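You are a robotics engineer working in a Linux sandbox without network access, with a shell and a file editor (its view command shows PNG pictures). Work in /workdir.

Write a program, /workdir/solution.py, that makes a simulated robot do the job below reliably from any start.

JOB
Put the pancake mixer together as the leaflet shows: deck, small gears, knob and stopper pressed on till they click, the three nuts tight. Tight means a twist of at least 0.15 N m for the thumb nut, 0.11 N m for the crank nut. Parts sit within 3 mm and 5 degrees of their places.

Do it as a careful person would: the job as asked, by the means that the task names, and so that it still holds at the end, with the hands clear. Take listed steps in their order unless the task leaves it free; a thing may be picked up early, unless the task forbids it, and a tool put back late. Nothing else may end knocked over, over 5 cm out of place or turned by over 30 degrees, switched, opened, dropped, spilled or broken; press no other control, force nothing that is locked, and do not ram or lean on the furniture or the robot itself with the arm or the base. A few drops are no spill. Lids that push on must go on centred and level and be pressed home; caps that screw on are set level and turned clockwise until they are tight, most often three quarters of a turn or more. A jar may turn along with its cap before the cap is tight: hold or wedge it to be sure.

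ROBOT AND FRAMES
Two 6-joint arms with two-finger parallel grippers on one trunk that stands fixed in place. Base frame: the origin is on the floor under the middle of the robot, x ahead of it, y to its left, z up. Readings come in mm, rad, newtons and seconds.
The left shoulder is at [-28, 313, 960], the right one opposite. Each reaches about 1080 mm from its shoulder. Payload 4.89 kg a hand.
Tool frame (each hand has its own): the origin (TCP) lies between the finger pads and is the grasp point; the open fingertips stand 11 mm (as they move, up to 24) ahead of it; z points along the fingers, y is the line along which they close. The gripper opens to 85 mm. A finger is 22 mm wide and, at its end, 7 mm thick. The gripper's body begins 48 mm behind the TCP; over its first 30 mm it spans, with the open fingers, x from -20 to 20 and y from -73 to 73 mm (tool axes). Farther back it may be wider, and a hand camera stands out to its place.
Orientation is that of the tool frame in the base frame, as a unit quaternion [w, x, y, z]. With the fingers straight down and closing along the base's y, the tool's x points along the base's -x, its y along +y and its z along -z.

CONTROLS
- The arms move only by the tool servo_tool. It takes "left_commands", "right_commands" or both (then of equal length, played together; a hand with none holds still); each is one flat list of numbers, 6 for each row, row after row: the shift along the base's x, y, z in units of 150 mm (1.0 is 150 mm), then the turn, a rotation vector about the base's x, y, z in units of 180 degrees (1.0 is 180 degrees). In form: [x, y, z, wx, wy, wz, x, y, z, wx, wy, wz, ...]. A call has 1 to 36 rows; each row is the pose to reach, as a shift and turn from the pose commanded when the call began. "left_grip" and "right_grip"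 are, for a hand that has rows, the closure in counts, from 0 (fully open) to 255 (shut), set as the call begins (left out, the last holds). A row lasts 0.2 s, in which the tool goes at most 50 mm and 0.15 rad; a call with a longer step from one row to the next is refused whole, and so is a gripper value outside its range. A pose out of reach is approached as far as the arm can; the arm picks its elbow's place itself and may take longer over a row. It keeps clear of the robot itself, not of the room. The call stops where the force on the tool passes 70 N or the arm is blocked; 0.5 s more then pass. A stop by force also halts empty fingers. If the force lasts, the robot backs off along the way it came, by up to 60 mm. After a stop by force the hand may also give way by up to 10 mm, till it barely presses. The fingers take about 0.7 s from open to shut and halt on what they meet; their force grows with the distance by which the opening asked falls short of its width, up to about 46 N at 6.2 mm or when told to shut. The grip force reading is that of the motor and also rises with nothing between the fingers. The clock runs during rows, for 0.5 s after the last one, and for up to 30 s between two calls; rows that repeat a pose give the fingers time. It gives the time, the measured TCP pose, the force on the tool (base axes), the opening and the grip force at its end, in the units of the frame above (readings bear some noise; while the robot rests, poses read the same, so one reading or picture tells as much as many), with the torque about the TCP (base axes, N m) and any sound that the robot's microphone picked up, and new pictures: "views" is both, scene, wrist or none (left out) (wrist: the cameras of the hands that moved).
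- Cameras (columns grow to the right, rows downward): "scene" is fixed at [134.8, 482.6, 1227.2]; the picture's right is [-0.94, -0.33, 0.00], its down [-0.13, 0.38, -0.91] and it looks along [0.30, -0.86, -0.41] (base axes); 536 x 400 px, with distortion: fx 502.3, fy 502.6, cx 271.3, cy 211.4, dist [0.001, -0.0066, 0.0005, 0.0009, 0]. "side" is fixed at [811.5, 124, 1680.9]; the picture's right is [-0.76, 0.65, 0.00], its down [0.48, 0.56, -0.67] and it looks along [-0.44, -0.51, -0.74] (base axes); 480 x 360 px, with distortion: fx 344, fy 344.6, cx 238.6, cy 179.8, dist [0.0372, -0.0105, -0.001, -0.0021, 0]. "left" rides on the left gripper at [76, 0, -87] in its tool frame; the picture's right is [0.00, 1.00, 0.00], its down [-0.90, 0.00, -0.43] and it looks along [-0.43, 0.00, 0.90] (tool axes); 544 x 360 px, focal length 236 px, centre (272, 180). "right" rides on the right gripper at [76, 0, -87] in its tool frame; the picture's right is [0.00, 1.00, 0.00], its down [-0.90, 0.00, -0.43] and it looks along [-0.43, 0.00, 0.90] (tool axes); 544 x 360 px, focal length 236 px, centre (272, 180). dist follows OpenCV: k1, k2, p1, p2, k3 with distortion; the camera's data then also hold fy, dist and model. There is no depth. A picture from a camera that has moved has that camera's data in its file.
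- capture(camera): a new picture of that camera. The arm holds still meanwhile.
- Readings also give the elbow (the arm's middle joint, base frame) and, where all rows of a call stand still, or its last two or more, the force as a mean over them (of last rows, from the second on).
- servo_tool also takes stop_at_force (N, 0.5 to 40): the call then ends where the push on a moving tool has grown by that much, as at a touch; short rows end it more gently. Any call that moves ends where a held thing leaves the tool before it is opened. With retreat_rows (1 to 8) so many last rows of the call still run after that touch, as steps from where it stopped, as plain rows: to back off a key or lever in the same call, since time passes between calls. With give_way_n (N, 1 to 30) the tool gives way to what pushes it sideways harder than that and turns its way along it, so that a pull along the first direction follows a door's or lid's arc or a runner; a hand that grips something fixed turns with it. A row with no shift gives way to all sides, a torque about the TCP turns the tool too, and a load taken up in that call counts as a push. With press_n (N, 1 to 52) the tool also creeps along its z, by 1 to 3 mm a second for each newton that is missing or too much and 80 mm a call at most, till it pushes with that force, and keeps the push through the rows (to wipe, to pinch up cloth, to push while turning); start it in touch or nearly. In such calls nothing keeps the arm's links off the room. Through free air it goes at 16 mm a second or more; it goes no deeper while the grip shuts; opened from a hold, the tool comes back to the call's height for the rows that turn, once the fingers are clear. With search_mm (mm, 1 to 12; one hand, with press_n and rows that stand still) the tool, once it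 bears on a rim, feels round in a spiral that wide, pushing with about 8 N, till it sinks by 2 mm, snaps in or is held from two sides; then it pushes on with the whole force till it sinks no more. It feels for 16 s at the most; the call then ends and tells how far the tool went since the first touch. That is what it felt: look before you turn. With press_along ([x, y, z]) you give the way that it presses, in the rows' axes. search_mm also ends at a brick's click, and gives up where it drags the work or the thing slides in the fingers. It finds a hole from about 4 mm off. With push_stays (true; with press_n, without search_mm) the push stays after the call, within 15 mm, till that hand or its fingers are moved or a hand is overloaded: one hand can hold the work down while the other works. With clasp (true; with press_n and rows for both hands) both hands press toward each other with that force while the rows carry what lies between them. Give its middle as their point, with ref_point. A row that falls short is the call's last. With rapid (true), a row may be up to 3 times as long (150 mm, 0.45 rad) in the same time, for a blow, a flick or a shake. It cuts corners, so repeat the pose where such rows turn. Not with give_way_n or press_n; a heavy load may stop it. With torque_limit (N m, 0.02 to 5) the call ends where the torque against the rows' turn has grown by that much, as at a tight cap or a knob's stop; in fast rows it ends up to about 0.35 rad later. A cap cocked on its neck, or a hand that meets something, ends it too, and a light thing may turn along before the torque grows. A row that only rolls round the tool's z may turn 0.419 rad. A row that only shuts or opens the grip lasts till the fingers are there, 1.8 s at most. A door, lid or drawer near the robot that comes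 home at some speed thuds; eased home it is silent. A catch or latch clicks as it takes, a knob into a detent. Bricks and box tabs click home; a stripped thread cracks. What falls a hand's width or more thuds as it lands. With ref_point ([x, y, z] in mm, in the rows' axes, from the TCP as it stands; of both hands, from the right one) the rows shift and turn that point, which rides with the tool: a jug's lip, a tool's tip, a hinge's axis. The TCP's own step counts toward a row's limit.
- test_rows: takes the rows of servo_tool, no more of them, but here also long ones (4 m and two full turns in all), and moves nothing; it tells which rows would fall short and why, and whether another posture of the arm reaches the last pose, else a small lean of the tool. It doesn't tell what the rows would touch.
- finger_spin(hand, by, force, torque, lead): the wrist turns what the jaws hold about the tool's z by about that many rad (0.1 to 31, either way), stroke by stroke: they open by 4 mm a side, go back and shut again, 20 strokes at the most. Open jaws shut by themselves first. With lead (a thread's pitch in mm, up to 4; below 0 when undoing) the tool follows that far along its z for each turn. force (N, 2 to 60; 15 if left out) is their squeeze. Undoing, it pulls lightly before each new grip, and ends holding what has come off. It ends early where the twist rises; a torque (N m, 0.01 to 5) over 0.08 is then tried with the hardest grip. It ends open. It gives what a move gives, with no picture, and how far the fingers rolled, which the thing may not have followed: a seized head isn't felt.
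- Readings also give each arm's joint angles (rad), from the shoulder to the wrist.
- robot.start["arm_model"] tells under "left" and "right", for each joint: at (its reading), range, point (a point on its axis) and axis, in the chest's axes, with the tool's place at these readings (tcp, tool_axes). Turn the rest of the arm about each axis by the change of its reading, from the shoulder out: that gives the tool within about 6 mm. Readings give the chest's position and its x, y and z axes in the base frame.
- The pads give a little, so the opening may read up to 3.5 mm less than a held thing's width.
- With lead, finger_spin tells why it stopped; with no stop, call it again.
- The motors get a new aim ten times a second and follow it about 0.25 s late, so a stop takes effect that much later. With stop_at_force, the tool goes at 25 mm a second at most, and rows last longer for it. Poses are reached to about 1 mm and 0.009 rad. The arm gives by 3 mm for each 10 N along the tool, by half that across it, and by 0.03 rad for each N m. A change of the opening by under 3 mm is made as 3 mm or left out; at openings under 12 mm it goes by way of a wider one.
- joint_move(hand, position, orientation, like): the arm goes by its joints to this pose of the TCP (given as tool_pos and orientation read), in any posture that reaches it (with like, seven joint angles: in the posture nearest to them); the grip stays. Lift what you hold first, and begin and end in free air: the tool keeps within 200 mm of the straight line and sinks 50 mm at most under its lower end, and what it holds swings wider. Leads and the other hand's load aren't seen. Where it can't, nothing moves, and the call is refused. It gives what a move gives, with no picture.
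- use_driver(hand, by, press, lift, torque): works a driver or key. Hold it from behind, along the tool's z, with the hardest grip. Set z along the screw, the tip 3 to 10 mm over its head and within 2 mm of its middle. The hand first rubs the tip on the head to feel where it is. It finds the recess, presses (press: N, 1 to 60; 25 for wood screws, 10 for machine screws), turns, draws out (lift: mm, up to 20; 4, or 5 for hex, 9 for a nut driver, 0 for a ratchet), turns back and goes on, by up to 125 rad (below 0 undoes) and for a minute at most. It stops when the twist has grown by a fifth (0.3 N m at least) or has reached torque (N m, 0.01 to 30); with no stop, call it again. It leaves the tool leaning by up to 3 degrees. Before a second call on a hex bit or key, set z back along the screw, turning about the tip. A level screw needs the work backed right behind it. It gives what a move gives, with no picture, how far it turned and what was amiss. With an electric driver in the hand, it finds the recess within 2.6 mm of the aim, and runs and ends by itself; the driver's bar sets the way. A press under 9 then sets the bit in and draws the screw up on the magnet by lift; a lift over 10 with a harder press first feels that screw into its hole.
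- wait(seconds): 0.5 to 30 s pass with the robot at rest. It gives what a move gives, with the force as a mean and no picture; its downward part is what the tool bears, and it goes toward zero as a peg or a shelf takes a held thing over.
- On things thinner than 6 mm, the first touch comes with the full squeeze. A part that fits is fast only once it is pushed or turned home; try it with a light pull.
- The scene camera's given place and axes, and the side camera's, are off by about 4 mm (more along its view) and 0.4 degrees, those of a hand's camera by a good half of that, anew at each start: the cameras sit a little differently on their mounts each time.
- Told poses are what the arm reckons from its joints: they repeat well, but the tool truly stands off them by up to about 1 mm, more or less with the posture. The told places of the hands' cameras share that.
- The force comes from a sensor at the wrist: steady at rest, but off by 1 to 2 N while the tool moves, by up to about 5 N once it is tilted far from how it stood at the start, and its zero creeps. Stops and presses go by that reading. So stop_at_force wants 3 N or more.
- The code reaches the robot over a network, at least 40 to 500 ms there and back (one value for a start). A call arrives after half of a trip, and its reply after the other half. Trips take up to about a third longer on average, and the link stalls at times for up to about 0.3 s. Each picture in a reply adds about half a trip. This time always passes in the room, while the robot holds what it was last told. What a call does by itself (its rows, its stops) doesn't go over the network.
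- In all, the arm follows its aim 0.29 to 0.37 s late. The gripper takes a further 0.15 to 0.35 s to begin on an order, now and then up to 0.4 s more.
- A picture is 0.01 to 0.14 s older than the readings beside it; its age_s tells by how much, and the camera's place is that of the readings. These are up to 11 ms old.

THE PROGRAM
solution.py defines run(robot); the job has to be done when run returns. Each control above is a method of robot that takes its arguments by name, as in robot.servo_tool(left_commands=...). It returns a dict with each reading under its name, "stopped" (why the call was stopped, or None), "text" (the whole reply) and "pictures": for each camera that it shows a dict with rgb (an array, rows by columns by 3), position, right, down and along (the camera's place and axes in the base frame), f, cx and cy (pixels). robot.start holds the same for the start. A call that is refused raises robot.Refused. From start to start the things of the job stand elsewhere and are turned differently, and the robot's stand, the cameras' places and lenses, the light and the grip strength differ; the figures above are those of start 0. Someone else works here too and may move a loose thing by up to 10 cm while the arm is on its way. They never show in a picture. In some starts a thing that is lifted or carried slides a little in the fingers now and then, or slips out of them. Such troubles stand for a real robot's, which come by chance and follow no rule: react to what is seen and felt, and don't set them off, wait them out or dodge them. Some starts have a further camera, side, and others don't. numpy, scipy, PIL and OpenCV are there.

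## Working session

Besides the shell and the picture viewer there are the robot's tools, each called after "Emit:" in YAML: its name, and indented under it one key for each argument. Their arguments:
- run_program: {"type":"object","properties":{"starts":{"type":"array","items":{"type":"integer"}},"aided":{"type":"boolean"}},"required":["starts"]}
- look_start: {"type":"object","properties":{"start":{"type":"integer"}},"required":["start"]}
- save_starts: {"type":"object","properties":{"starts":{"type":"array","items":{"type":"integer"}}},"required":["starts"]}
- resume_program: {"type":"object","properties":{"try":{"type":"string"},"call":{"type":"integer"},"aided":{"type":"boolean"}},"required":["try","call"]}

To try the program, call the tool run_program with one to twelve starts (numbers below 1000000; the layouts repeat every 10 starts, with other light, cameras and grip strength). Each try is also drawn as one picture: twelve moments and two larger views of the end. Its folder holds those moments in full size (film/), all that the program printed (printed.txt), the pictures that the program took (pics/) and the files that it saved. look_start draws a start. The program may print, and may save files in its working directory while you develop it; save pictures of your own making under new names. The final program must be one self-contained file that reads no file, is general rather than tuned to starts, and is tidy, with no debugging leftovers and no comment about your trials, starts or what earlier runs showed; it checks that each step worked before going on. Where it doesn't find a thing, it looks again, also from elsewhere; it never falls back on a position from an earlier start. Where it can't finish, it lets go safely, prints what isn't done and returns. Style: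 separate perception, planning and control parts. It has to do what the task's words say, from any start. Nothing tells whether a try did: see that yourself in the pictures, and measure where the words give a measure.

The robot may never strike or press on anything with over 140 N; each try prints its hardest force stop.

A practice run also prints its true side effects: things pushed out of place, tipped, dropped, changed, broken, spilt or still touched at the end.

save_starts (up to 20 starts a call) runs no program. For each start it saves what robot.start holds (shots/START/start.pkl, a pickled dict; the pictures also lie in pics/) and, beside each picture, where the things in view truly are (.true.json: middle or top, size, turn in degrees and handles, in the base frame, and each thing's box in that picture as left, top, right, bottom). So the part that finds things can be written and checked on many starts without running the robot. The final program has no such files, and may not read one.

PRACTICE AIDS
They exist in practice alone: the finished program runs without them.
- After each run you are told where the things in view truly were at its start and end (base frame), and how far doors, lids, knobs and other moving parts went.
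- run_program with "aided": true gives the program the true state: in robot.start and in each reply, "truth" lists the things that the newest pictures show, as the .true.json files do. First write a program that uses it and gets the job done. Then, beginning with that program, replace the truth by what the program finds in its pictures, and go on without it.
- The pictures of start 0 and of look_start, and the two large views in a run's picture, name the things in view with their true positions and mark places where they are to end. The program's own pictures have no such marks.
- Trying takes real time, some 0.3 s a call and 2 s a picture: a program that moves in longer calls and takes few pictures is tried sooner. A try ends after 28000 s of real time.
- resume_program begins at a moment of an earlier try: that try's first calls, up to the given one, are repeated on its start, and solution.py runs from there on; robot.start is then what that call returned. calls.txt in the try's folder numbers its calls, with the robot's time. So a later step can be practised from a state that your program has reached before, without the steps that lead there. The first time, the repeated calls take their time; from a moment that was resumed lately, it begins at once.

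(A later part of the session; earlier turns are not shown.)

Emit:
run_program:
  starts: [38,37,32]
  aided: true

```text
start 38: the program ran to its end; ended at 797 s after 332 calls; force stops 0; side effects: none; picture: runs/014_start38/film.png
truly, at the start (base frame, mm): mixer bowl middle [484.0, -484.0, 792.0], turned 97.0 degrees; wire beater middle [599.0, -692.0, 802.0], turned -97.0 degrees; wire beater middle [489.0, -844.0, 802.0], turned -86.0 degrees; large gear wheel middle [424.0, -290.0, 774.0], turned 160.0 degrees; gear cover middle [425.0, -733.0, 767.0], turned -97.0 degrees; crank arm middle [511.0, -913.0, 763.0], turned 167.0 degrees; gear deck middle [532.0, -111.0, 785.0], turned -159.0 degrees; small gear middle [496.0, -280.0, 755.0], turned 100.0 degrees; small gear middle [335.0, -142.0, 746.0], turned 38.0 degrees; thumb nut middle [512.0, -771.0, 757.0], turned 26.0 degrees; thumb nut middle [594.0, -895.0, 757.0], turned -169.0 degrees; crank nut middle [366.0, -891.0, 757.0], turned -163.0 degrees; crank knob middle [544.0, -822.0, 764.0], turned 25.0 degrees; filler stopper middle [593.0, -342.0, 756.0], turned -177.0 degrees; plastic board middle [483.0, -191.0, 744.0], turned -93.0 degrees; plastic board middle [498.0, -781.0, 762.0], turned -97.0 degrees
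truly, at the end (base frame, mm): mixer bowl middle [484.0, -484.0, 792.0], turned 97.0 degrees; wire beater middle [599.0, -692.0, 802.0], turned -97.0 degrees; wire beater middle [489.0, -844.0, 802.0], turned -86.0 degrees; large gear wheel middle [424.0, -290.0, 774.0], turned 160.0 degrees; gear cover middle [425.0, -733.0, 767.0], turned -97.0 degrees; crank arm middle [511.0, -913.0, 763.0], turned 167.0 degrees; gear deck middle [530.0, -113.0, 785.0], turned -160.0 degrees; small gear middle [496.0, -280.0, 755.0], turned 100.0 degrees; small gear middle [335.0, -142.0, 746.0], turned 38.0 degrees; thumb nut middle [512.0, -771.0, 757.0], turned 26.0 degrees; thumb nut middle [594.0, -895.0, 757.0], turned -169.0 degrees; crank nut middle [366.0, -891.0, 757.0], turned -163.0 degrees; crank knob middle [544.0, -822.0, 764.0], turned 25.0 degrees; filler stopper middle [593.0, -342.0, 756.0], turned -176.0 degrees; plastic board middle [483.0, -191.0, 744.0], turned -93.0 degrees
it was seen.
[ 654 #269]   in hand [-0.05, 0.0, 0.13] [ 0.   0.  -0.1] q 0.54  true -0.2 -0.8 +0.7 tilt 0 yaw -161
[ 660 #272]     put_down {'stop_at_force': 3} [ 530.5 -112.7  787.5] roll -0.27 F [-0.5  0.4  1.9] tq 0.040 op 11.6 stopped in row 7 (right hand): the for 
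[ 679 #280]   assembly True 3 moved [-0.02, 0.31] -0.02 q 0.43  true +0.3 -0.7 -0.5 tilt 0 yaw 97
[ 695 #286] inspect True deck [ 530.  -112.7  785.2] tilt 0.0 yaw -160.1 | true +0.0 -0.3 -0.2 tilt 0 yaw -160 merits [116.]
[ 695 #286] take deck band 0 pitch 0 off 0 depth 15.0 open 26 goal [ 483.7 -483.3  837.5] tilt 0
[ 706 #291]     take {} [ 529.3 -112.9  787.6] roll -0.27 F [ 0.3  0.7 -0.1] tq -0.010 op 11.6  
[ 707 #292]   in hand [-0.12, -0.01, 0.05] [-0.  0. -0.] q 0.65  true +0.0 -0.6 -0.2 tilt 0 yaw -160
[ 714 #295]   in hand [0.11, 0.02, 0.13] [-0.  -0.2  0. ] q 0.53  true +0.0 +0.2 +0.7 tilt 0 yaw 120
[ 714 #295]   assembly False 4 moved [0.0, 0.0] 0.00 q 0.00  true +0.3 -0.7 -0.5 tilt 0 yaw 97
Trying again: the mixer is no longer where it was seen.
[ 720 #297]   in hand [-0.02, 0.02, 0.03] [-0.1 -0.  -0.1] q 0.55  true -0.1 -0.4 -0.1 tilt 0 yaw -160
[ 726 #300]     put_down {'stop_at_force': 3} [ 529.1 -113.3  787.7] roll -0.27 F [-0.4  0.9 -0.9] tq 0.030 op 11.6 stopped in row 7 (right hand): the for 
[ 746 #308]   assembly True 3 moved [0.12, -0.28] -0.02 q 0.41  true +0.2 -0.5 -0.5 tilt 0 yaw 97
[ 761 #314] inspect True deck [ 529.8 -112.6  785.2] tilt 0.0 yaw -160.1 | true +0.2 -0.4 -0.2 tilt 0 yaw -160 merits [115.3]
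[ 761 #314] take deck band 0 pitch 0 off 0 depth 15.0 open 26 goal [ 483.8 -483.5  837.5] tilt 0
[ 772 #319]     take {} [ 530.3 -112.5  787.1] roll -0.28 F [0.  0.7 0. ] tq 0.050 op 11.6  
[ 772 #320]   in hand [-0.08, -0.06, 0.06] [0.2 0.1 0.1] q 0.68  true -0.0 -0.3 -0.2 tilt 0 yaw -160
[ 780 #323]   in hand [0.04, 0.05, 0.18] [-0.   0.1  0.1] q 0.56  true +0.1 +0.3 +0.1 tilt 0 yaw 120
[ 780 #323]   assembly False 4 moved [0.0, 0.0] 0.00 q 0.00  true +0.2 -0.5 -0.5 tilt 0 yaw 97
Trying again: the mixer is no longer where it was seen.
[ 786 #325]   in hand [-0.08, 0.05, 0.13] [-0.   0.1  0. ] q 0.60  true +0.3 -0.6 +0.5 tilt 0 yaw -160
[ 792 #328]     put_down {'stop_at_force': 3} [ 530.4 -112.5  787.7] roll -0.28 F [ 0.5  0.7 -1.8] tq 0.000 op 11.6 stopped in row 6 (right hand): the for 
Giving up: the deck could not be fitted. Not done: deck, stopper, beater, beater, small gear, small gear, large gear, cover, thumb nut, thumb nut, crank arm, crank nut, knob

start 37: the program ran to its end; ended at 866 s after 332 calls; force stops 0; side effects: none; picture: runs/014_start37/film.png
truly, at the start (base frame, mm): mixer bowl middle [412.0, -462.0, 792.0], turned 132.0 degrees; wire beater middle [482.0, -644.0, 802.0], turned 128.0 degrees; wire beater middle [565.0, -703.0, 802.0], turned 91.0 degrees; large gear wheel middle [315.0, -261.0, 774.0], turned -102.0 degrees; gear cover middle [375.0, -731.0, 767.0], turned -86.0 degrees; crank arm middle [477.0, -815.0, 763.0], turned -86.0 degrees; gear deck middle [499.0, -80.0, 785.0], turned 31.0 degrees; small gear middle [309.0, -192.0, 751.0], turned 0.0 degrees; small gear middle [421.0, -274.0, 755.0], turned 72.0 degrees; thumb nut middle [555.0, -799.0, 757.0], turned -133.0 degrees; thumb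 nut middle [436.0, -892.0, 757.0], turned -51.0 degrees; crank nut middle [338.0, -912.0, 754.0], turned -8.0 degrees; crank knob middle [462.0, -715.0, 764.0], turned 102.0 degrees; filler stopper middle [526.0, -270.0, 760.0], turned 162.0 degrees; plastic board middle [444.0, -166.0, 744.0], turned -93.0 degrees; plastic board middle [456.0, -766.0, 762.0], turned -86.0 degrees
truly, at the end (base frame, mm): mixer bowl middle [412.0, -462.0, 792.0], turned 132.0 degrees; wire beater middle [482.0, -644.0, 802.0], turned 128.0 degrees; wire beater middle [565.0, -703.0, 802.0], turned 91.0 degrees; large gear wheel middle [315.0, -261.0, 774.0], turned -102.0 degrees; gear cover middle [375.0, -731.0, 767.0], turned -86.0 degrees; crank arm middle [477.0, -815.0, 763.0], turned -86.0 degrees; gear deck middle [523.0, -170.0, 785.0], turned 36.0 degrees; small gear middle [309.0, -192.0, 751.0], turned 0.0 degrees; small gear middle [421.0, -274.0, 755.0], turned 72.0 degrees; thumb nut middle [555.0, -799.0, 757.0], turned -133.0 degrees; thumb nut middle [436.0, -892.0, 757.0], turned -51.0 degrees; crank nut middle [338.0, -912.0, 754.0], turned -8.0 degrees; crank knob middle [462.0, -715.0, 764.0], turned 102.0 degrees; filler stopper middle [526.0, -274.0, 760.0], turned 162.0 degrees; plastic board middle [444.0, -166.0, 744.0], turned -93.0 degrees; leaflet middle [732.0, -493.0, 873.0], turned -81.0 degrees
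er where it was seen.
[ 710 #269]   in hand [-0.12, -0.01, 0.46] [-0.   0.3 -0. ] q 0.65  true -0.2 +0.3 +0.2 tilt 0 yaw 35
[ 716 #272]     put_down {'stop_at_force': 3} [ 520.6 -149.3  787.2] roll -0.34 F [-0.6 -1.8  0.8] tq 0.060 op 12.0 stopped in row 7 (right hand): the for 
[ 736 #280]   assembly True 3 moved [-0.08, 0.11] -0.01 q 0.44  true +0.3 +0.7 -0.6 tilt 0 yaw 132
[ 753 #286] inspect True deck [ 522.9 -162.3  785.2] tilt 0.0 yaw 35.3 | true +0.1 +0.3 -0.2 tilt 0 yaw 36 merits [121.9]
[ 753 #286] take deck band 0 pitch 0 off 0 depth 15.0 open 26 goal [ 411.7 -462.7  837.6] tilt 0
[ 766 #291]     take {} [ 522.6 -162.1  787.8] roll -0.36 F [ 0.9 -1.2  0.4] tq 0.030 op 12.0  
[ 767 #292]   in hand [-0.57, -0.0, 0.1] [-0.1 -0.1 -0.1] q 0.64  true -0.2 +0.7 -0.1 tilt 0 yaw 36
[ 775 #295]   in hand [-0.02, 0.0, 0.4] [-0.   0.1  0.1] q 0.57  true +0.0 +0.7 +0.6 tilt 0 yaw -60
[ 775 #295]   assembly False 4 moved [0.0, 0.0] 0.00 q 0.00  true +0.3 +0.7 -0.6 tilt 0 yaw 132
Trying again: the mixer is no longer where it was seen.
[ 782 #297]   in hand [-0.13, -0.0, 0.24] [-0.   0.2  0.1] q 0.62  true -0.6 +0.3 +0.7 tilt 0 yaw 35
[ 788 #300]     put_down {'stop_at_force': 3} [ 522.2 -162.8  788.2] roll -0.37 F [ 0.9 -1.5 -1.9] tq 0.020 op 12.0 stopped in row 6 (right hand): the for 
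[ 808 #308]   assembly True 3 moved [0.12, -0.12] -0.01 q 0.44  true +0.2 +0.8 -0.6 tilt 0 yaw 132
[ 825 #314] inspect True deck [ 523.3 -171.   785.2] tilt 0.0 yaw 35.5 | true -0.3 +0.0 -0.2 tilt 0 yaw 36 merits [116.6]
[ 825 #314] take deck band 0 pitch 0 off 0 depth 15.0 open 26 goal [ 411.8 -462.8  837.6] tilt 0
[ 838 #319]     take {} [ 523.4 -170.9  787.9] roll -0.38 F [ 0.4 -1.7  0.4] tq 0.010 op 12.0  
[ 839 #320]   in hand [-0.45, -0.02, 0.15] [ 0.  -0.1  0. ] q 0.62  true -0.6 +0.8 -0.1 tilt 0 yaw 36
[ 848 #323]   in hand [0.06, 0.02, 0.55] [-0.  0. -0.] q 0.55  true +0.6 +0.3 -0.2 tilt 0 yaw -59
[ 848 #323]   assembly False 4 moved [0.0, 0.0] 0.00 q 0.00  true +0.2 +0.8 -0.6 tilt 0 yaw 132
Trying again: the mixer is no longer where it was seen.
[ 855 #325]   in hand [-0.11, 0.01, 0.41] [-0.   0.2 -0. ] q 0.62  true -0.7 -0.1 +0.8 tilt 0 yaw 36
[ 861 #328]     put_down {'stop_at_force': 3} [ 523.2 -170.9  788.2] roll -0.38 F [ 0.6 -1.5 -1.4] tq 0.020 op 12.0 stopped in row 6 (right hand): the for 
Giving up: the deck could not be fitted. Not done: deck, stopper, beater, beater, small gear, small gear, large gear, cover, thumb nut, thumb nut, crank arm, crank nut, knob

start 32: the program ran to its end; ended at 743 s after 308 calls; force stops 0; side effects: none; picture: runs/014_start32/film.png
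truly, at the start (base frame, mm): mixer bowl middle [528.0, -470.0, 792.0], turned -166.0 degrees; wire beater middle [672.0, -833.0, 756.0], turned -89.0 degrees; wire beater middle [551.0, -955.0, 756.0], turned -5.0 degrees; large gear wheel middle [363.0, -284.0, 769.0], turned 55.0 degrees; gear cover middle [402.0, -732.0, 767.0], turned -86.0 degrees; crank arm middle [442.0, -920.0, 758.0], turned 2.0 degrees; gear deck middle [560.0, -136.0, 785.0], turned -93.0 degrees; small gear middle [447.0, -262.0, 755.0], turned -92.0 degrees; small gear middle [382.0, -83.0, 751.0], turned -96.0 degrees; thumb nut middle [605.0, -737.0, 757.0], turned -92.0 degrees; thumb nut middle [472.0, -736.0, 757.0], turned 62.0 degrees; crank nut middle [545.0, -718.0, 757.0], turned 41.0 degrees; crank knob middle [503.0, -639.0, 764.0], turned -57.0 degrees; filler stopper middle [512.0, -262.0, 760.0], turned -4.0 degrees; plastic board middle [512.0, -155.0, 744.0], turned -96.0 degrees; plastic board middle [483.0, -767.0, 762.0], turned -86.0 degrees
truly, at the end (base frame, mm): mixer bowl middle [550.0, -473.0, 792.0], turned -151.0 degrees; wire beater middle [672.0, -833.0, 756.0], turned -89.0 degrees; wire beater middle [551.0, -955.0, 756.0], turned -5.0 degrees; large gear wheel middle [363.0, -284.0, 769.0], turned 54.0 degrees; gear cover middle [402.0, -732.0, 767.0], turned -86.0 degrees; crank arm middle [442.0, -920.0, 758.0], turned 2.0 degrees; gear deck middle [564.0, -138.0, 785.0], turned -94.0 degrees; small gear middle [447.0, -262.0, 755.0], turned -92.0 degrees; small gear middle [382.0, -83.0, 751.0], turned -96.0 degrees; thumb nut middle [605.0, -737.0, 757.0], turned -92.0 degrees; thumb nut middle [472.0, -736.0, 757.0], turned 62.0 degrees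; crank nut middle [545.0, -718.0, 757.0], turned 41.0 degrees; crank knob middle [503.0, -639.0, 764.0], turned -57.0 degrees; filler stopper middle [512.0, -262.0, 760.0], turned -4.0 degrees; plastic board middle [512.0, -155.0, 744.0], turned -96.0 degrees
er where it was seen.
[ 585 #241]   in hand [-0.01, 0.04, -0.16] [-0.  -0.1  0. ] q 0.58  true -0.2 -0.4 -0.7 tilt 0 yaw -94
[ 591 #244]     put_down {'stop_at_force': 3} [ 559.7 -135.4  788.2] roll 0.08 F [-0.6  2.  -2.1] tq 0.000 op 11.6 stopped in row 6 (right hand): the for 
[ 610 #252]   assembly True 3 moved [0.03, 0.2] 0.02 q 0.55  true -0.5 -0.3 -0.7 tilt 0 yaw -166
[ 626 #258] inspect True deck [ 559.3 -135.4  785.3] tilt 0.0 yaw -93.5 | true -0.3 -0.6 -0.3 tilt 0 yaw -94 merits [133.3]
[ 626 #258] take deck band 0 pitch 0 off 0 depth 15.0 open 26 goal [ 528.5 -469.7  837.7] tilt 0
[ 637 #263]     take {} [ 559.1 -135.1  787.8] roll 0.08 F [-0.1  1.8 -0.1] tq 0.010 op 11.6  
[ 638 #264]   in hand [-0.14, 0.04, -0.09] [0. 0. 0.] q 0.63  true -0.3 +0.1 -0.4 tilt 0 yaw -94
Trying again: a move was cut short: the hand fell short of its aim.
[ 649 #268]      {'stop_at_force': 3} [ 555.9 -137.5  812.8] roll 0.10 F [ 0.1  2.  -2.2] tq 0.010 op 11.6 stopped in row 3 (right hand): the for 
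[ 684 #282] inspect True deck [ 561.7 -137.2  785.2] tilt 0.0 yaw -94.0 | true +0.3 +0.2 -0.2 tilt 0 yaw -94 merits [ 45.  133.  133.6]
[ 684 #282] take deck band 0 pitch 0 off 0 depth 15.0 open 26 goal [ 528.5 -469.7  837.7] tilt 0
[ 689 #284] NOT THERE deck [ 561.7 -137.2  785.2] tilt 0.0 yaw -94.0 | true +2.3 -2.8 -0.2 tilt 0 yaw -94
Trying again: the deck is no longer where it was seen.
[ 705 #290] inspect True deck [ 563.8 -139.3  785.2] tilt 0.0 yaw -94.5 | true +0.2 +0.3 -0.2 tilt 0 yaw -95 merits [134.5]
[ 705 #290] take deck band 0 pitch 0 off 0 depth 15.0 open 26 goal [ 528.5 -469.7  837.7] tilt 0
[ 718 #295]     take {} [ 563.6 -138.5  787.6] roll 0.10 F [0.4 1.5 1. ] tq 0.010 op 11.6  
[ 719 #296]   in hand [-0.18, 0.07, -0.08] [-0.2  0.1 -0. ] q 0.64  true -0.8 -0.6 -0.3 tilt 0 yaw -94
[ 726 #299]   in hand [-0.01, -0.01, -0.11] [0. 0. 0.] q 0.62  true -0.9 +0.0 -0.5 tilt 0 yaw -120
[ 726 #299]   assembly False 4 moved [0.0, 0.0] 0.00 q 0.00  true +21.5 -3.3 -0.7 tilt 0 yaw -151
Trying again: the mixer is no longer where it was seen.
[ 731 #301]   in hand [-0.03, -0.0, -0.09] [ 0.  -0.   0.1] q 0.61  true -0.5 -0.5 -0.3 tilt 0 yaw -94
[ 737 #304]     put_down {'stop_at_force': 3} [ 563.8 -138.1  787.6] roll 0.09 F [-0.2  2.4  0. ] tq 0.000 op 11.6 stopped in row 7 (right hand): the for 
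Giving up: the deck could not be fitted. Not done: deck, stopper, beater, beater, small gear, small gear, large gear, cover, thumb nut, thumb nut, crank arm, crank nut, knob
```

```bash
cd /workdir; cut -c1-200 runs/014_start32/printed.txt | grep -v "in hand" | head -60; echo; cut -c1-200 runs/014_start37/printed.txt | grep -v "in hand" | head -24; sed -n 264,270p runs/014_start32/calls.txt
```

```text
[ 102 #50] stock [('deck', 0), ('cover', 0), ('large gear', 24), ('crank arm', 25), ('beater', 86), ('beater', 86), ('knob', 0), ('stopper', 0), ('small gear', 0), ('small gear', 88), ('thumb nut', 0)
[ 149 #56]   assembly True 3 moved [-1.56, 2.52] 0.04 q 0.53  true -0.4 -0.4 -0.5 tilt 0 yaw -166
[ 165 #62] inspect True deck [ 559.7 -136.2  785.3] tilt 0.0 yaw -92.9 | true +0.3 +0.2 -0.3 tilt 0 yaw -93 merits [133.9]
[ 165 #62] take deck band 0 pitch 0 off 0 depth 15.0 open 26 goal [ 528.5 -469.6  837.5] tilt 0
[ 176 #67]     take {} [ 560.1 -136.   787.7] roll 0.08 F [0.4 1.4 0.1] tq 0.020 op 11.6  
[ 184 #71]   assembly False 4 moved [0.0, 0.0] 0.00 q 0.00  true -0.4 -0.4 -0.5 tilt 0 yaw -166
Trying again: the mixer is no longer where it was seen.
[ 196 #76]     put_down {'stop_at_force': 3} [ 559.9 -136.2  787.5] roll 0.07 F [0.9 2.  0.2] tq 0.030 op 11.6 stopped in row 7 (right hand): the for 
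[ 215 #84]   assembly True 3 moved [-0.02, -0.15] 0.04 q 0.53  true -0.4 -0.3 -0.6 tilt 0 yaw -166
[ 231 #90] inspect True deck [ 559.3 -136.2  785.3] tilt 0.0 yaw -92.7 | true -0.3 +0.2 -0.3 tilt 0 yaw -93 merits [133.8]
[ 231 #90] take deck band 0 pitch 0 off 0 depth 15.0 open 26 goal [ 528.4 -469.7  837.6] tilt 0
[ 243 #95]     take {} [ 559.2 -136.2  786.9] roll 0.06 F [0.8 1.5 0.1] tq 0.010 op 11.6  
[ 251 #99]   assembly False 4 moved [0.0, 0.0] 0.00 q 0.00  true -0.4 -0.3 -0.6 tilt 0 yaw -166
Trying again: the mixer is no longer where it was seen.
[ 263 #104]     put_down {'stop_at_force': 3} [ 559.2 -136.   787. ] roll 0.06 F [0.5 1.4 1.4] tq 0.050 op 11.6 stopped in row 7 (right hand): the for 
[ 282 #112]   assembly True 3 moved [-0.05, 0.03] 0.02 q 0.54  true -0.4 -0.3 -0.6 tilt 0 yaw -166
[ 297 #118] inspect True deck [ 559.2 -136.   785.3] tilt 0.0 yaw -92.8 | true -0.2 -0.0 -0.3 tilt 0 yaw -93 merits [134.2]
[ 297 #118] take deck band 0 pitch 0 off 0 depth 15.0 open 26 goal [ 528.4 -469.7  837.6] tilt 0
[ 308 #123]     take {} [ 559.1 -135.7  788.1] roll 0.07 F [0.6 1.3 0.6] tq -0.020 op 11.6  
[ 316 #127]   assembly False 4 moved [0.0, 0.0] 0.00 q 0.00  true -0.4 -0.3 -0.6 tilt 0 yaw -166
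Trying again: the mixer is no longer where it was seen.
[ 328 #132]     put_down {'stop_at_force': 3} [ 558.9 -135.9  793.9] roll 0.08 F [ 0.5  1.2 -2. ] tq 0.020 op 11.6 stopped in row 6 (right hand): the for 
[ 347 #140]   assembly True 3 moved [-0.12, -0.06] 0.02 q 0.53  true -0.3 -0.2 -0.6 tilt 0 yaw -166
[ 363 #146] inspect True deck [ 559.5 -135.6  785.2] tilt 0.0 yaw -93.2 | true -0.5 -0.4 -0.2 tilt 0 yaw -93 merits [133.2]
[ 363 #146] take deck band 0 pitch 0 off 0 depth 15.0 open 26 goal [ 528.3 -469.8  837.6] tilt 0
[ 374 #151]     take {} [ 559.  -136.   787.6] roll 0.08 F [0.2 1.4 0. ] tq 0.010 op 11.6  
[ 382 #155]   assembly False 4 moved [0.0, 0.0] 0.00 q 0.00  true -0.3 -0.2 -0.6 tilt 0 yaw -166
Trying again: the mixer is no longer where it was seen.
[ 394 #160]     put_down {'stop_at_force': 3} [ 559.5 -135.4  787.6] roll 0.08 F [0.1 1.1 0. ] tq 0.020 op 11.6 stopped in row 7 (right hand): the for 
[ 413 #168]   assembly True 3 moved [0.14, 0.08] 0.01 q 0.54  true -0.4 -0.3 -0.7 tilt 0 yaw -166
[ 429 #174] inspect True deck [ 559.9 -135.1  785.2] tilt 0.0 yaw -93.1 | true +0.1 +0.1 -0.2 tilt 0 yaw -93 merits [135.9]
[ 429 #174] take deck band 0 pitch 0 off 0 depth 15.0 open 26 goal [ 528.4 -469.7  837.7] tilt 0
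[ 440 #179]     take {} [ 560.5 -134.9  787.8] roll 0.08 F [-1.2  1.4  2.1] tq -0.020 op 11.6  
[ 448 #183]   assembly False 4 moved [0.0, 0.0] 0.00 q 0.00  true -0.4 -0.3 -0.7 tilt 0 yaw -166
Trying again: the mixer is no longer where it was seen.
[ 460 #188]     put_down {'stop_at_force': 3} [ 560.4 -134.9  787.9] roll 0.09 F [-0.1  1.4  1.2] tq 0.040 op 11.6 stopped in row 7 (right hand): the for 
[ 479 #196]   assembly True 3 moved [-0.29, 0.07] 0.02 q 0.54  true -0.1 -0.4 -0.7 tilt 0 yaw -166
[ 495 #202] inspect True deck [ 559.9 -135.   785.2] tilt 0.0 yaw -93.4 | true +0.1 +0.0 -0.2 tilt 0 yaw -93 merits [132.7]
[ 495 #202] take deck band 0 pitch 0 off 0 depth 15.0 open 26 goal [ 528.1 -469.6  837.7] tilt 0
[ 506 #207]     take {} [ 559.8 -134.6  787.8] roll 0.08 F [-0.8  1.4  0.2] tq 0.010 op 11.6  
[ 514 #211]   assembly False 4 moved [0.0, 0.0] 0.00 q 0.00  true -0.1 -0.4 -0.7 tilt 0 yaw -166
Trying again: the mixer is no longer where it was seen.
[ 526 #216]     put_down {'stop_at_force': 3} [ 559.2 -135.5  788. ] roll 0.08 F [0.1 1.2 1. ] tq -0.010 op 11.6 stopped in row 7 (right hand): the for 
[ 545 #224]   assembly True 3 moved [0.37, -0.31] 0.03 q 0.52  true -0.5 -0.1 -0.7 tilt 0 yaw -166
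[ 560 #230] inspect True deck [ 559.4 -135.4  785.3] tilt 0.0 yaw -93.5 | true -0.4 -0.6 -0.3 tilt 0 yaw -94 merits [133.6]
[ 560 #230] take deck band 0 pitch 0 off 0 depth 15.0 open 26 goal [ 528.5 -469.9  837.7] tilt 0
[ 572 #235]     take {} [ 560.  -135.9  787.9] roll 0.08 F [-1.5  1.7  2.3] tq -0.020 op 11.6  
[ 580 #239]   assembly False 4 moved [0.0, 0.0] 0.00 q 0.00  true -0.5 -0.1 -0.7 tilt 0 yaw -166
Trying again: the mixer is no longer where it was seen.
[ 591 #244]     put_down {'stop_at_force': 3} [ 559.7 -135.4  788.2] roll 0.08 F [-0.6  2.  -2.1] tq 0.000 op 11.6 stopped in row 6 (right hand): the for 
[ 610 #252]   assembly True 3 moved [0.03, 0.2] 0.02 q 0.55  true -0.5 -0.3 -0.7 tilt 0 yaw -166
[ 626 #258] inspect True deck [ 559.3 -135.4  785.3] tilt 0.0 yaw -93.5 | true -0.3 -0.6 -0.3 tilt 0 yaw -94 merits [133.3]
[ 626 #258] take deck band 0 pitch 0 off 0 depth 15.0 open 26 goal [ 528.5 -469.7  837.7] tilt 0
[ 637 #263]     take {} [ 559.1 -135.1  787.8] roll 0.08 F [-0.1  1.8 -0.1] tq 0.010 op 11.6  
Trying again: a move was cut short: the hand fell short of its aim.
[ 649 #268]      {'stop_at_force': 3} [ 555.9 -137.5  812.8] roll 0.10 F [ 0.1  2.  -2.2] tq 0.010 op 11.6 stopped in row 3 (right hand): the for 
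[ 684 #282] inspect True deck [ 561.7 -137.2  785.2] tilt 0.0 yaw -94.0 | true +0.3 +0.2 -0.2 tilt 0 yaw -94 merits [ 45.  133.  133.6]
[ 684 #282] take deck band 0 pitch 0 off 0 depth 15.0 open 26 goal [ 528.5 -469.7  837.7] tilt 0
[ 689 #284] NOT THERE deck [ 561.7 -137.2  785.2] tilt 0.0 yaw -94.0 | true +2.3 -2.8 -0.2 tilt 0 yaw -94
Trying again: the deck is no longer where it was seen.

[ 108 #50] stock [('deck', 0), ('cover', 0), ('large gear', 0), ('crank arm', 0), ('beater', 0), ('beater', 0), ('knob', 0), ('stopper', 0), ('small gear', 39), ('small gear', 0), ('thumb nut', 0), ('
[ 154 #56]   assembly True 3 moved [1.57, 0.46] -0.01 q 0.48  true +0.1 +0.8 -0.5 tilt 0 yaw 132
[ 171 #62] inspect True deck [499.3 -80.9 785.2] tilt 0.0 yaw 31.2 | true -0.3 +0.9 -0.2 tilt 0 yaw 31 merits [115.4]
[ 171 #62] take deck band 0 pitch 0 off 0 depth 15.0 open 26 goal [ 411.9 -462.8  837.5] tilt 0
[ 185 #67]     take {} [499.7 -80.8 788.2] roll -0.40 F [-0.9 -1.1  3.4] tq 0.030 op 11.5  
[ 194 #71]   assembly False 4 moved [0.0, 0.0] 0.00 q 0.00  true +0.1 +0.8 -0.5 tilt 0 yaw 132
Trying again: the mixer is no longer where it was seen.
[ 208 #76]     put_down {'stop_at_force': 3} [499.6 -80.6 788. ] roll -0.39 F [ 0.2 -0.4 -0.2] tq 0.020 op 11.5 stopped in row 7 (right hand): the for 
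[ 227 #84]   assembly True 3 moved [-0.21, 0.03] -0.01 q 0.41  true +0.3 +0.7 -0.5 tilt 0 yaw 132
[ 245 #90] inspect True deck [506.9 -99.8 785.2] tilt 0.0 yaw 32.7 | true +0.1 +0.8 -0.2 tilt 0 yaw 33 merits [ 52.7 119.5]
[ 245 #90] take deck band 0 pitch 0 off 0 depth 15.0 open 26 goal [ 411.7 -462.7  837.5] tilt 0
[ 258 #95]     take {} [ 507.1 -100.4  787.7] roll -0.47 F [-0.1 -0.9  0. ] tq 0.010 op 11.5  
[ 268 #99]   assembly False 4 moved [0.0, 0.0] 0.00 q 0.00  true +0.3 +0.7 -0.5 tilt 0 yaw 132
Trying again: the mixer is no longer where it was seen.
[ 281 #104]     put_down {'stop_at_force': 3} [ 506.2 -100.5  788. ] roll -0.47 F [ 0.1 -0.7 -2.1] tq 0.020 op 11.5 stopped in row 6 (right hand): the for 
[ 301 #112]   assembly True 3 moved [0.12, -0.07] -0.01 q 0.41  true +0.2 +0.8 -0.5 tilt 0 yaw 132
[ 318 #118] inspect True deck [ 511.2 -111.   785.2] tilt 0.0 yaw 33.3 | true -0.2 +1.0 -0.2 tilt 0 yaw 34 merits [121.8]
[ 318 #118] take deck band 0 pitch 0 off 0 depth 15.0 open 26 goal [ 411.8 -462.8  837.5] tilt 0
[ 331 #123]     take {} [ 511.5 -110.5  788.1] roll -0.50 F [ 0.  -0.8  0. ] tq 0.020 op 11.5  
[ 340 #127]   assembly False 4 moved [0.0, 0.0] 0.00 q 0.00  true +0.2 +0.8 -0.5 tilt 0 yaw 132
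Trying again: the mixer is no longer where it was seen.
[ 353 #132]     put_down {'stop_at_force': 3} [ 511.2 -111.   788.5] roll -0.50 F [-0.3 -0.8 -1.4] tq 0.030 op 11.5 stopped in row 6 (right hand): the for 
[ 373 #140]   assembly True 3 moved [-0.14, 0.17] -0.01 q 0.39  true +0.3 +0.6 -0.6 tilt 0 yaw 132
[ 390 #146] inspect True deck [ 512.  -116.4  785.1] tilt 0.0 yaw 33.7 | true +0.0 +0.4 -0.1 tilt 0 yaw 34 merits [122.6]
264 637.4 s servo_tool
265 638.4 s servo_tool
266 639.7 s servo_tool
267 644.2 s servo_tool
268 648.2 s servo_tool
269 649.4 s servo_tool
270 650.8 s servo_tool
```

View /workdir/runs/014_start32/film.png

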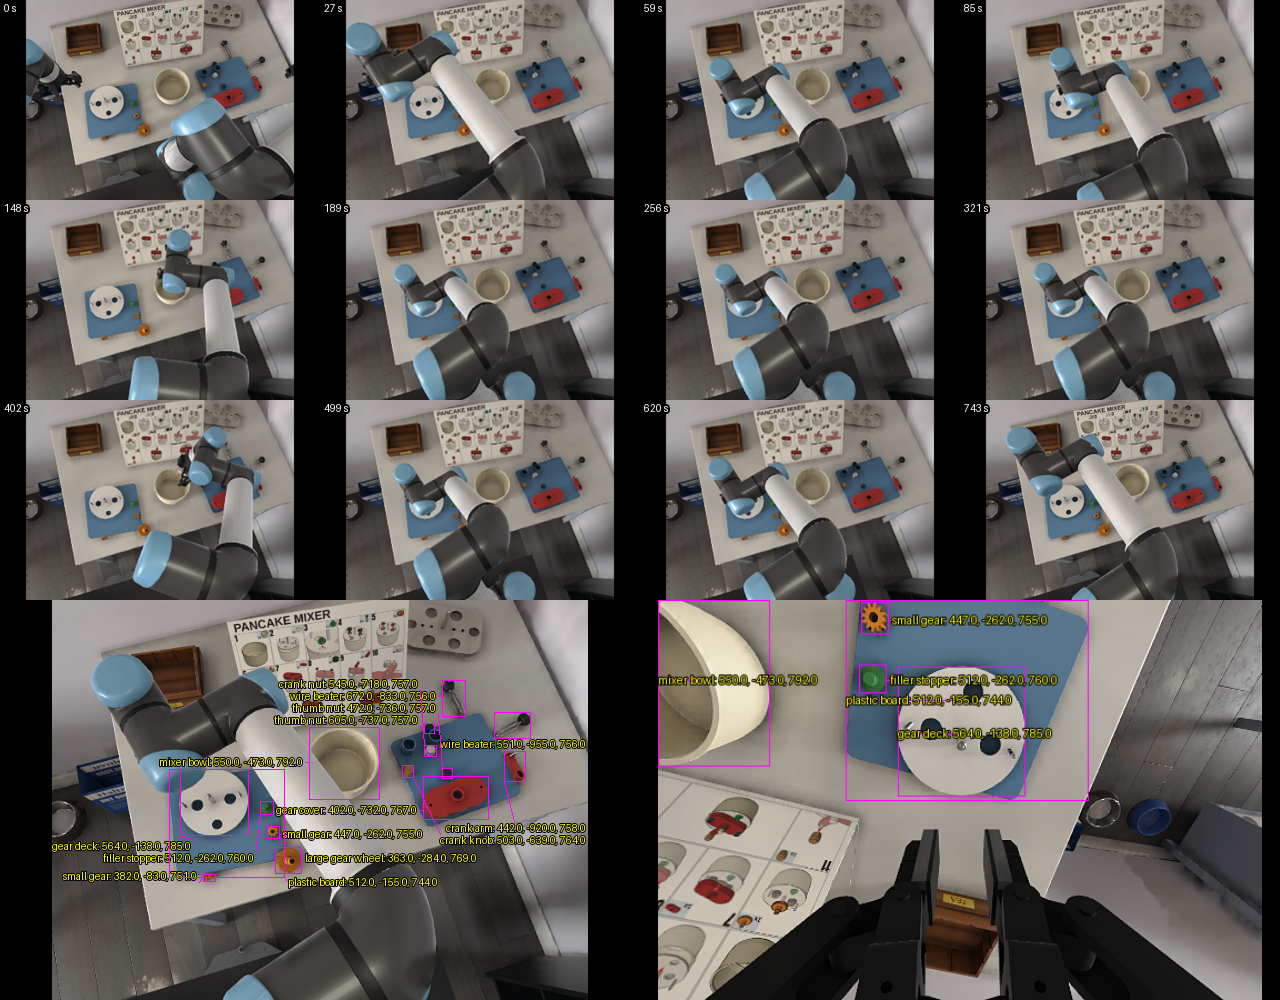

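```bash
cd /workdir; ls; wc -l src/*.py; cat build.sh; cat src/70_job.py
```

```text
build.sh
data
dev
dump.py
geo.py
pics
runs
shots
solution.py
src
start0
tmp
    96 src/00_head.py
   164 src/10_shapes.py
    44 src/12_gripper.py
    95 src/15_parts.py
    32 src/17_steps.py
   134 src/20_fit.py
    41 src/22_camera.py
   104 src/24_colour.py
    97 src/26_room.py
   224 src/28_recognise.py
    88 src/40_kin.py
   147 src/42_scene.py
   178 src/44_grasp.py
   110 src/60_arm.py
   230 src/62_eyes.py
   163 src/64_hand.py
   179 src/70_job.py
  2126 total
#!/bin/sh
cd /workdir; cat src/*.py $1 > solution.py; python3 -c "import ast;ast.parse(open('solution.py').read())" && wc -l solution.py


# ======================================================================================
# The job
# ======================================================================================


class Job:
    """Works through the steps. `begun` holds the parts that are on the mixer, `secured` the steps that clicked or are tight."""
    GOES = 10

    def __init__(self, robot):
        self.arm, self.scene = Arm(robot), Scene()
        self.planner = Planner(self.arm.kinematics, self.scene)
        self.grasps, self.lookout = GraspPlanner(self.planner), Lookout(self.arm, self.planner)
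        self.hand = Hand(self.lookout)
        self.begun, self.secured, self.done = {}, set(), []

    def seat(self, step):
        return self.scene.of(step.on, True)[0].pose @ step.seat

    def goals(self, step):
        """The poses in which the part may sit. The deck is put on with its studs roughly along the row of boards."""
        goals = [self.seat(step) @ level((0, 0, 0), yaw) for yaw in step.yaws]
        if step.kind is DECK:
            goals = [goal for goal in goals if abs(wrap(yaw_of(goal) - yaw_of(self.scene.row), np.pi)) < rad(35)]
        return goals

    def view_seat(self, step):
        """Looks at the mixer where the part goes."""
        focus = apply(self.seat(step), (0, 0, min(step.kind.shape.core[2], step.entry + 4)))
        views = self.lookout.view_assembly(focus)
        if step.on is CRANK:
            self.lookout.find_on_seat(self.scene.of(CRANK, True)[0], views)
        return views

    def plan_fitting(self, thing, step):
        """How to take the part straight to its seat, or None if it first has to be stood up within easy reach."""
        transfer = None
        if tilt_of(thing.pose) < rad(1) or step.kind in (DECK, COVER):
            transfer = self.grasps.transfer(thing, fitting_grasps(step.kind), self.goals(step))
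        if transfer is None and step.kind is BEATER:
            transfer = self.grasps.transfer(thing, all_grasps(BEATER), [shifted(goal, 7 * EZ) for goal in self.goals(step)])
            if transfer:
                transfer.goal = shifted(transfer.goal, -7 * EZ)
        return transfer

    def plan_shifting(self, thing, step):
        """How to stand the part up on a board, or failing that, how to lay it down where the hand has room."""
        standing = [] if thing.kind is BEATER else self.grasps.standing_places(thing)
        if thing.shape.period > 1:
            standing = [goal for goal in standing
                        if self.grasps.transfer(thing, fitting_grasps(thing.kind), self.goals(step), goal)]
        for goals in (standing, self.grasps.lying_places(thing)):
            transfer = self.grasps.transfer(thing, all_grasps(thing.kind), goals) if goals else None
            if transfer:
                return transfer
        raise Trouble(f"there is no room to take hold of the {thing.kind.name}")

    def bring(self, thing, transfer, step):
        """Takes the part to just above its seat; returns the seat as it is seen from there."""
        hand, lookout = self.hand, self.lookout
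        turned = inverse(self.seat(step)) @ transfer.goal
        hand.take(thing, transfer)
        top = max(other.pose[2, 3] + other.shape.height for other in self.scene.assembly())
        heights, views = [top + 14 - self.seat(step)[2, 3], step.entry + 6], list(lookout.assembly_views)
        for index, height in enumerate(heights if heights[0] > heights[1] + 15 else [max(heights)]):
            hover = shifted(self.seat(step) @ turned, height * EZ)
            if index == 0:
                hand.carry(hover)
            else:
                self.arm.move(hover @ inverse(hand.load.held))
                hand.check_hold()
            views.append(lookout.look())
            if hand.follow_slide(views[-1]) > 4 and step.kind is not BEATER:
                raise Trouble(f"the {step.kind.name} has slid in the fingers")
            if not lookout.follow_assembly(views, [hand.thing]):
                lookout.assembly_views = []
                raise Trouble("the mixer is no longer where it was seen")
        return self.seat(step) @ turned

    def fix(self, placed, step):
        """Lowers the held part into its seat, presses or screws it home, and lets go."""
        hand, arm = self.hand, self.arm
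        square = angle(hand.load.held[:3, 2], -EZ) < rad(10)
        arm.sounds.clear()
        self.lookout.assembly_views = []
        hand.lower_into(placed, step, lambda: bool(step.twist) or not square or hand.press_home(placed, step))
        if step.twist and hand.screw(placed, step) or arm.heard("snap", "click"):
            self.secured.add(step)
        height = max(hand.height_over(placed), 0)
        self.begun[step] = hand.let_go(fitted=True)
        self.begun[step].pose = shifted(placed, height * EZ)

    def finish(self, step):
        """Has another go at a part that is on its seat but not home."""
        thing, seat = self.begun[step], self.seat(step)
        if step.clicks and (thing.pose - seat)[2, 3] < step.caught:
            self.arm.sounds.clear()
            self.lookout.assembly_views = []
            self.hand.push(thing, self.grasps.pushing_pose(thing), (25, 38, 52))
            if self.arm.heard("snap", "click") or (thing.pose - seat)[2, 3] < 0.8:
                self.secured.add(step)
            return
        transfer = self.grasps.transfer(thing, fitting_grasps(step.kind), [])
        if transfer is None:
            raise Trouble(f"there is no room to take hold of the {step.kind.name} again")
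        self.hand.take(thing, transfer)
        del self.begun[step]
        self.fix(min(self.goals(step), key=lambda goal: np.linalg.norm(turn_between(goal, thing.pose))), step)

    def check(self, step):
        """Looks at the part on the mixer; returns whether it is home. One that is off its seat counts as loose again."""
        thing = self.begun[step]
        views = self.lookout.views_around(thing.place, 220, 3) if step.kind is DECK else self.view_seat(step)
        there = self.lookout.find_on_seat(thing, views)
        off = inverse(self.seat(step)) @ thing.pose
        aside, height = np.hypot(*off[:2, 3]), off[2, 3]
        askew = min(abs(wrap(yaw_of(off) - yaw)) for yaw in step.yaws) if len(step.yaws) < 3 else 0.0
        if not there or aside > 5 or tilt_of(off) > rad(15):
            thing.fitted = False
            del self.begun[step]
            self.secured.discard(step)
            return False
        if step.clicks or step.twist:
            home = step in self.secured and height < 2.5
        else:
            home = height < 2.2 and tilt_of(off) < rad(8 if step.kind is CRANK else 4.5) and askew < rad(3.5)
        if home and step.kind is DECK:
            thing.pose = levelled(thing, self.seat(step)[2, 3]).pose
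            self.scene.of(BOWL)[0].pose[:2, 3] = thing.pose[:2, 3]
            self.lookout.assembly_views = views
        return home

    def advance(self, step):
        """One go at a step; returns whether it is done."""
        if step in self.begun:
            self.finish(step)
            return self.check(step)
        if not self.lookout.assembly_views or step.on is CRANK:
            self.view_seat(step)
        near = self.seat(step)[:3, 3] if self.hand.last_held is None else self.hand.last_held
        thing = self.lookout.locate(step.kind, near)
        transfer = self.plan_fitting(thing, step)
        if transfer is None:
            transfer = self.plan_shifting(thing, step)
            self.hand.take(thing, transfer)
            self.hand.put_down(transfer.goal)
            return False
        self.fix(self.bring(thing, transfer, step), step)
        return self.check(step)

    def do(self, step):
        for _ in range(self.GOES):
            try:
                if self.advance(step):
                    self.done.append(step)
                    print(f"The {step.kind.name} is in place.")
                    return
            except Trouble as trouble:
                print(f"Trying again: {trouble}.")
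                self.hand.put_back()
        raise Trouble(f"the {step.kind.name} could not be fitted")

    def run(self):
        try:
            self.scene.idle_arm = self.arm.park_left()
            self.lookout.take_stock()
            for step in STEPS:
                self.do(step)
            print("The mixer is put together.")
        except Trouble as trouble:
            print(f"Giving up: {trouble}. Not done:", ", ".join(step.kind.name for step in STEPS if step not in self.done))
        with contextlib.suppress(Trouble):
            self.arm.move(self.planner.raised(self.arm.tool, TABLE + 300))


def run(robot):
    Job(robot).run()
```

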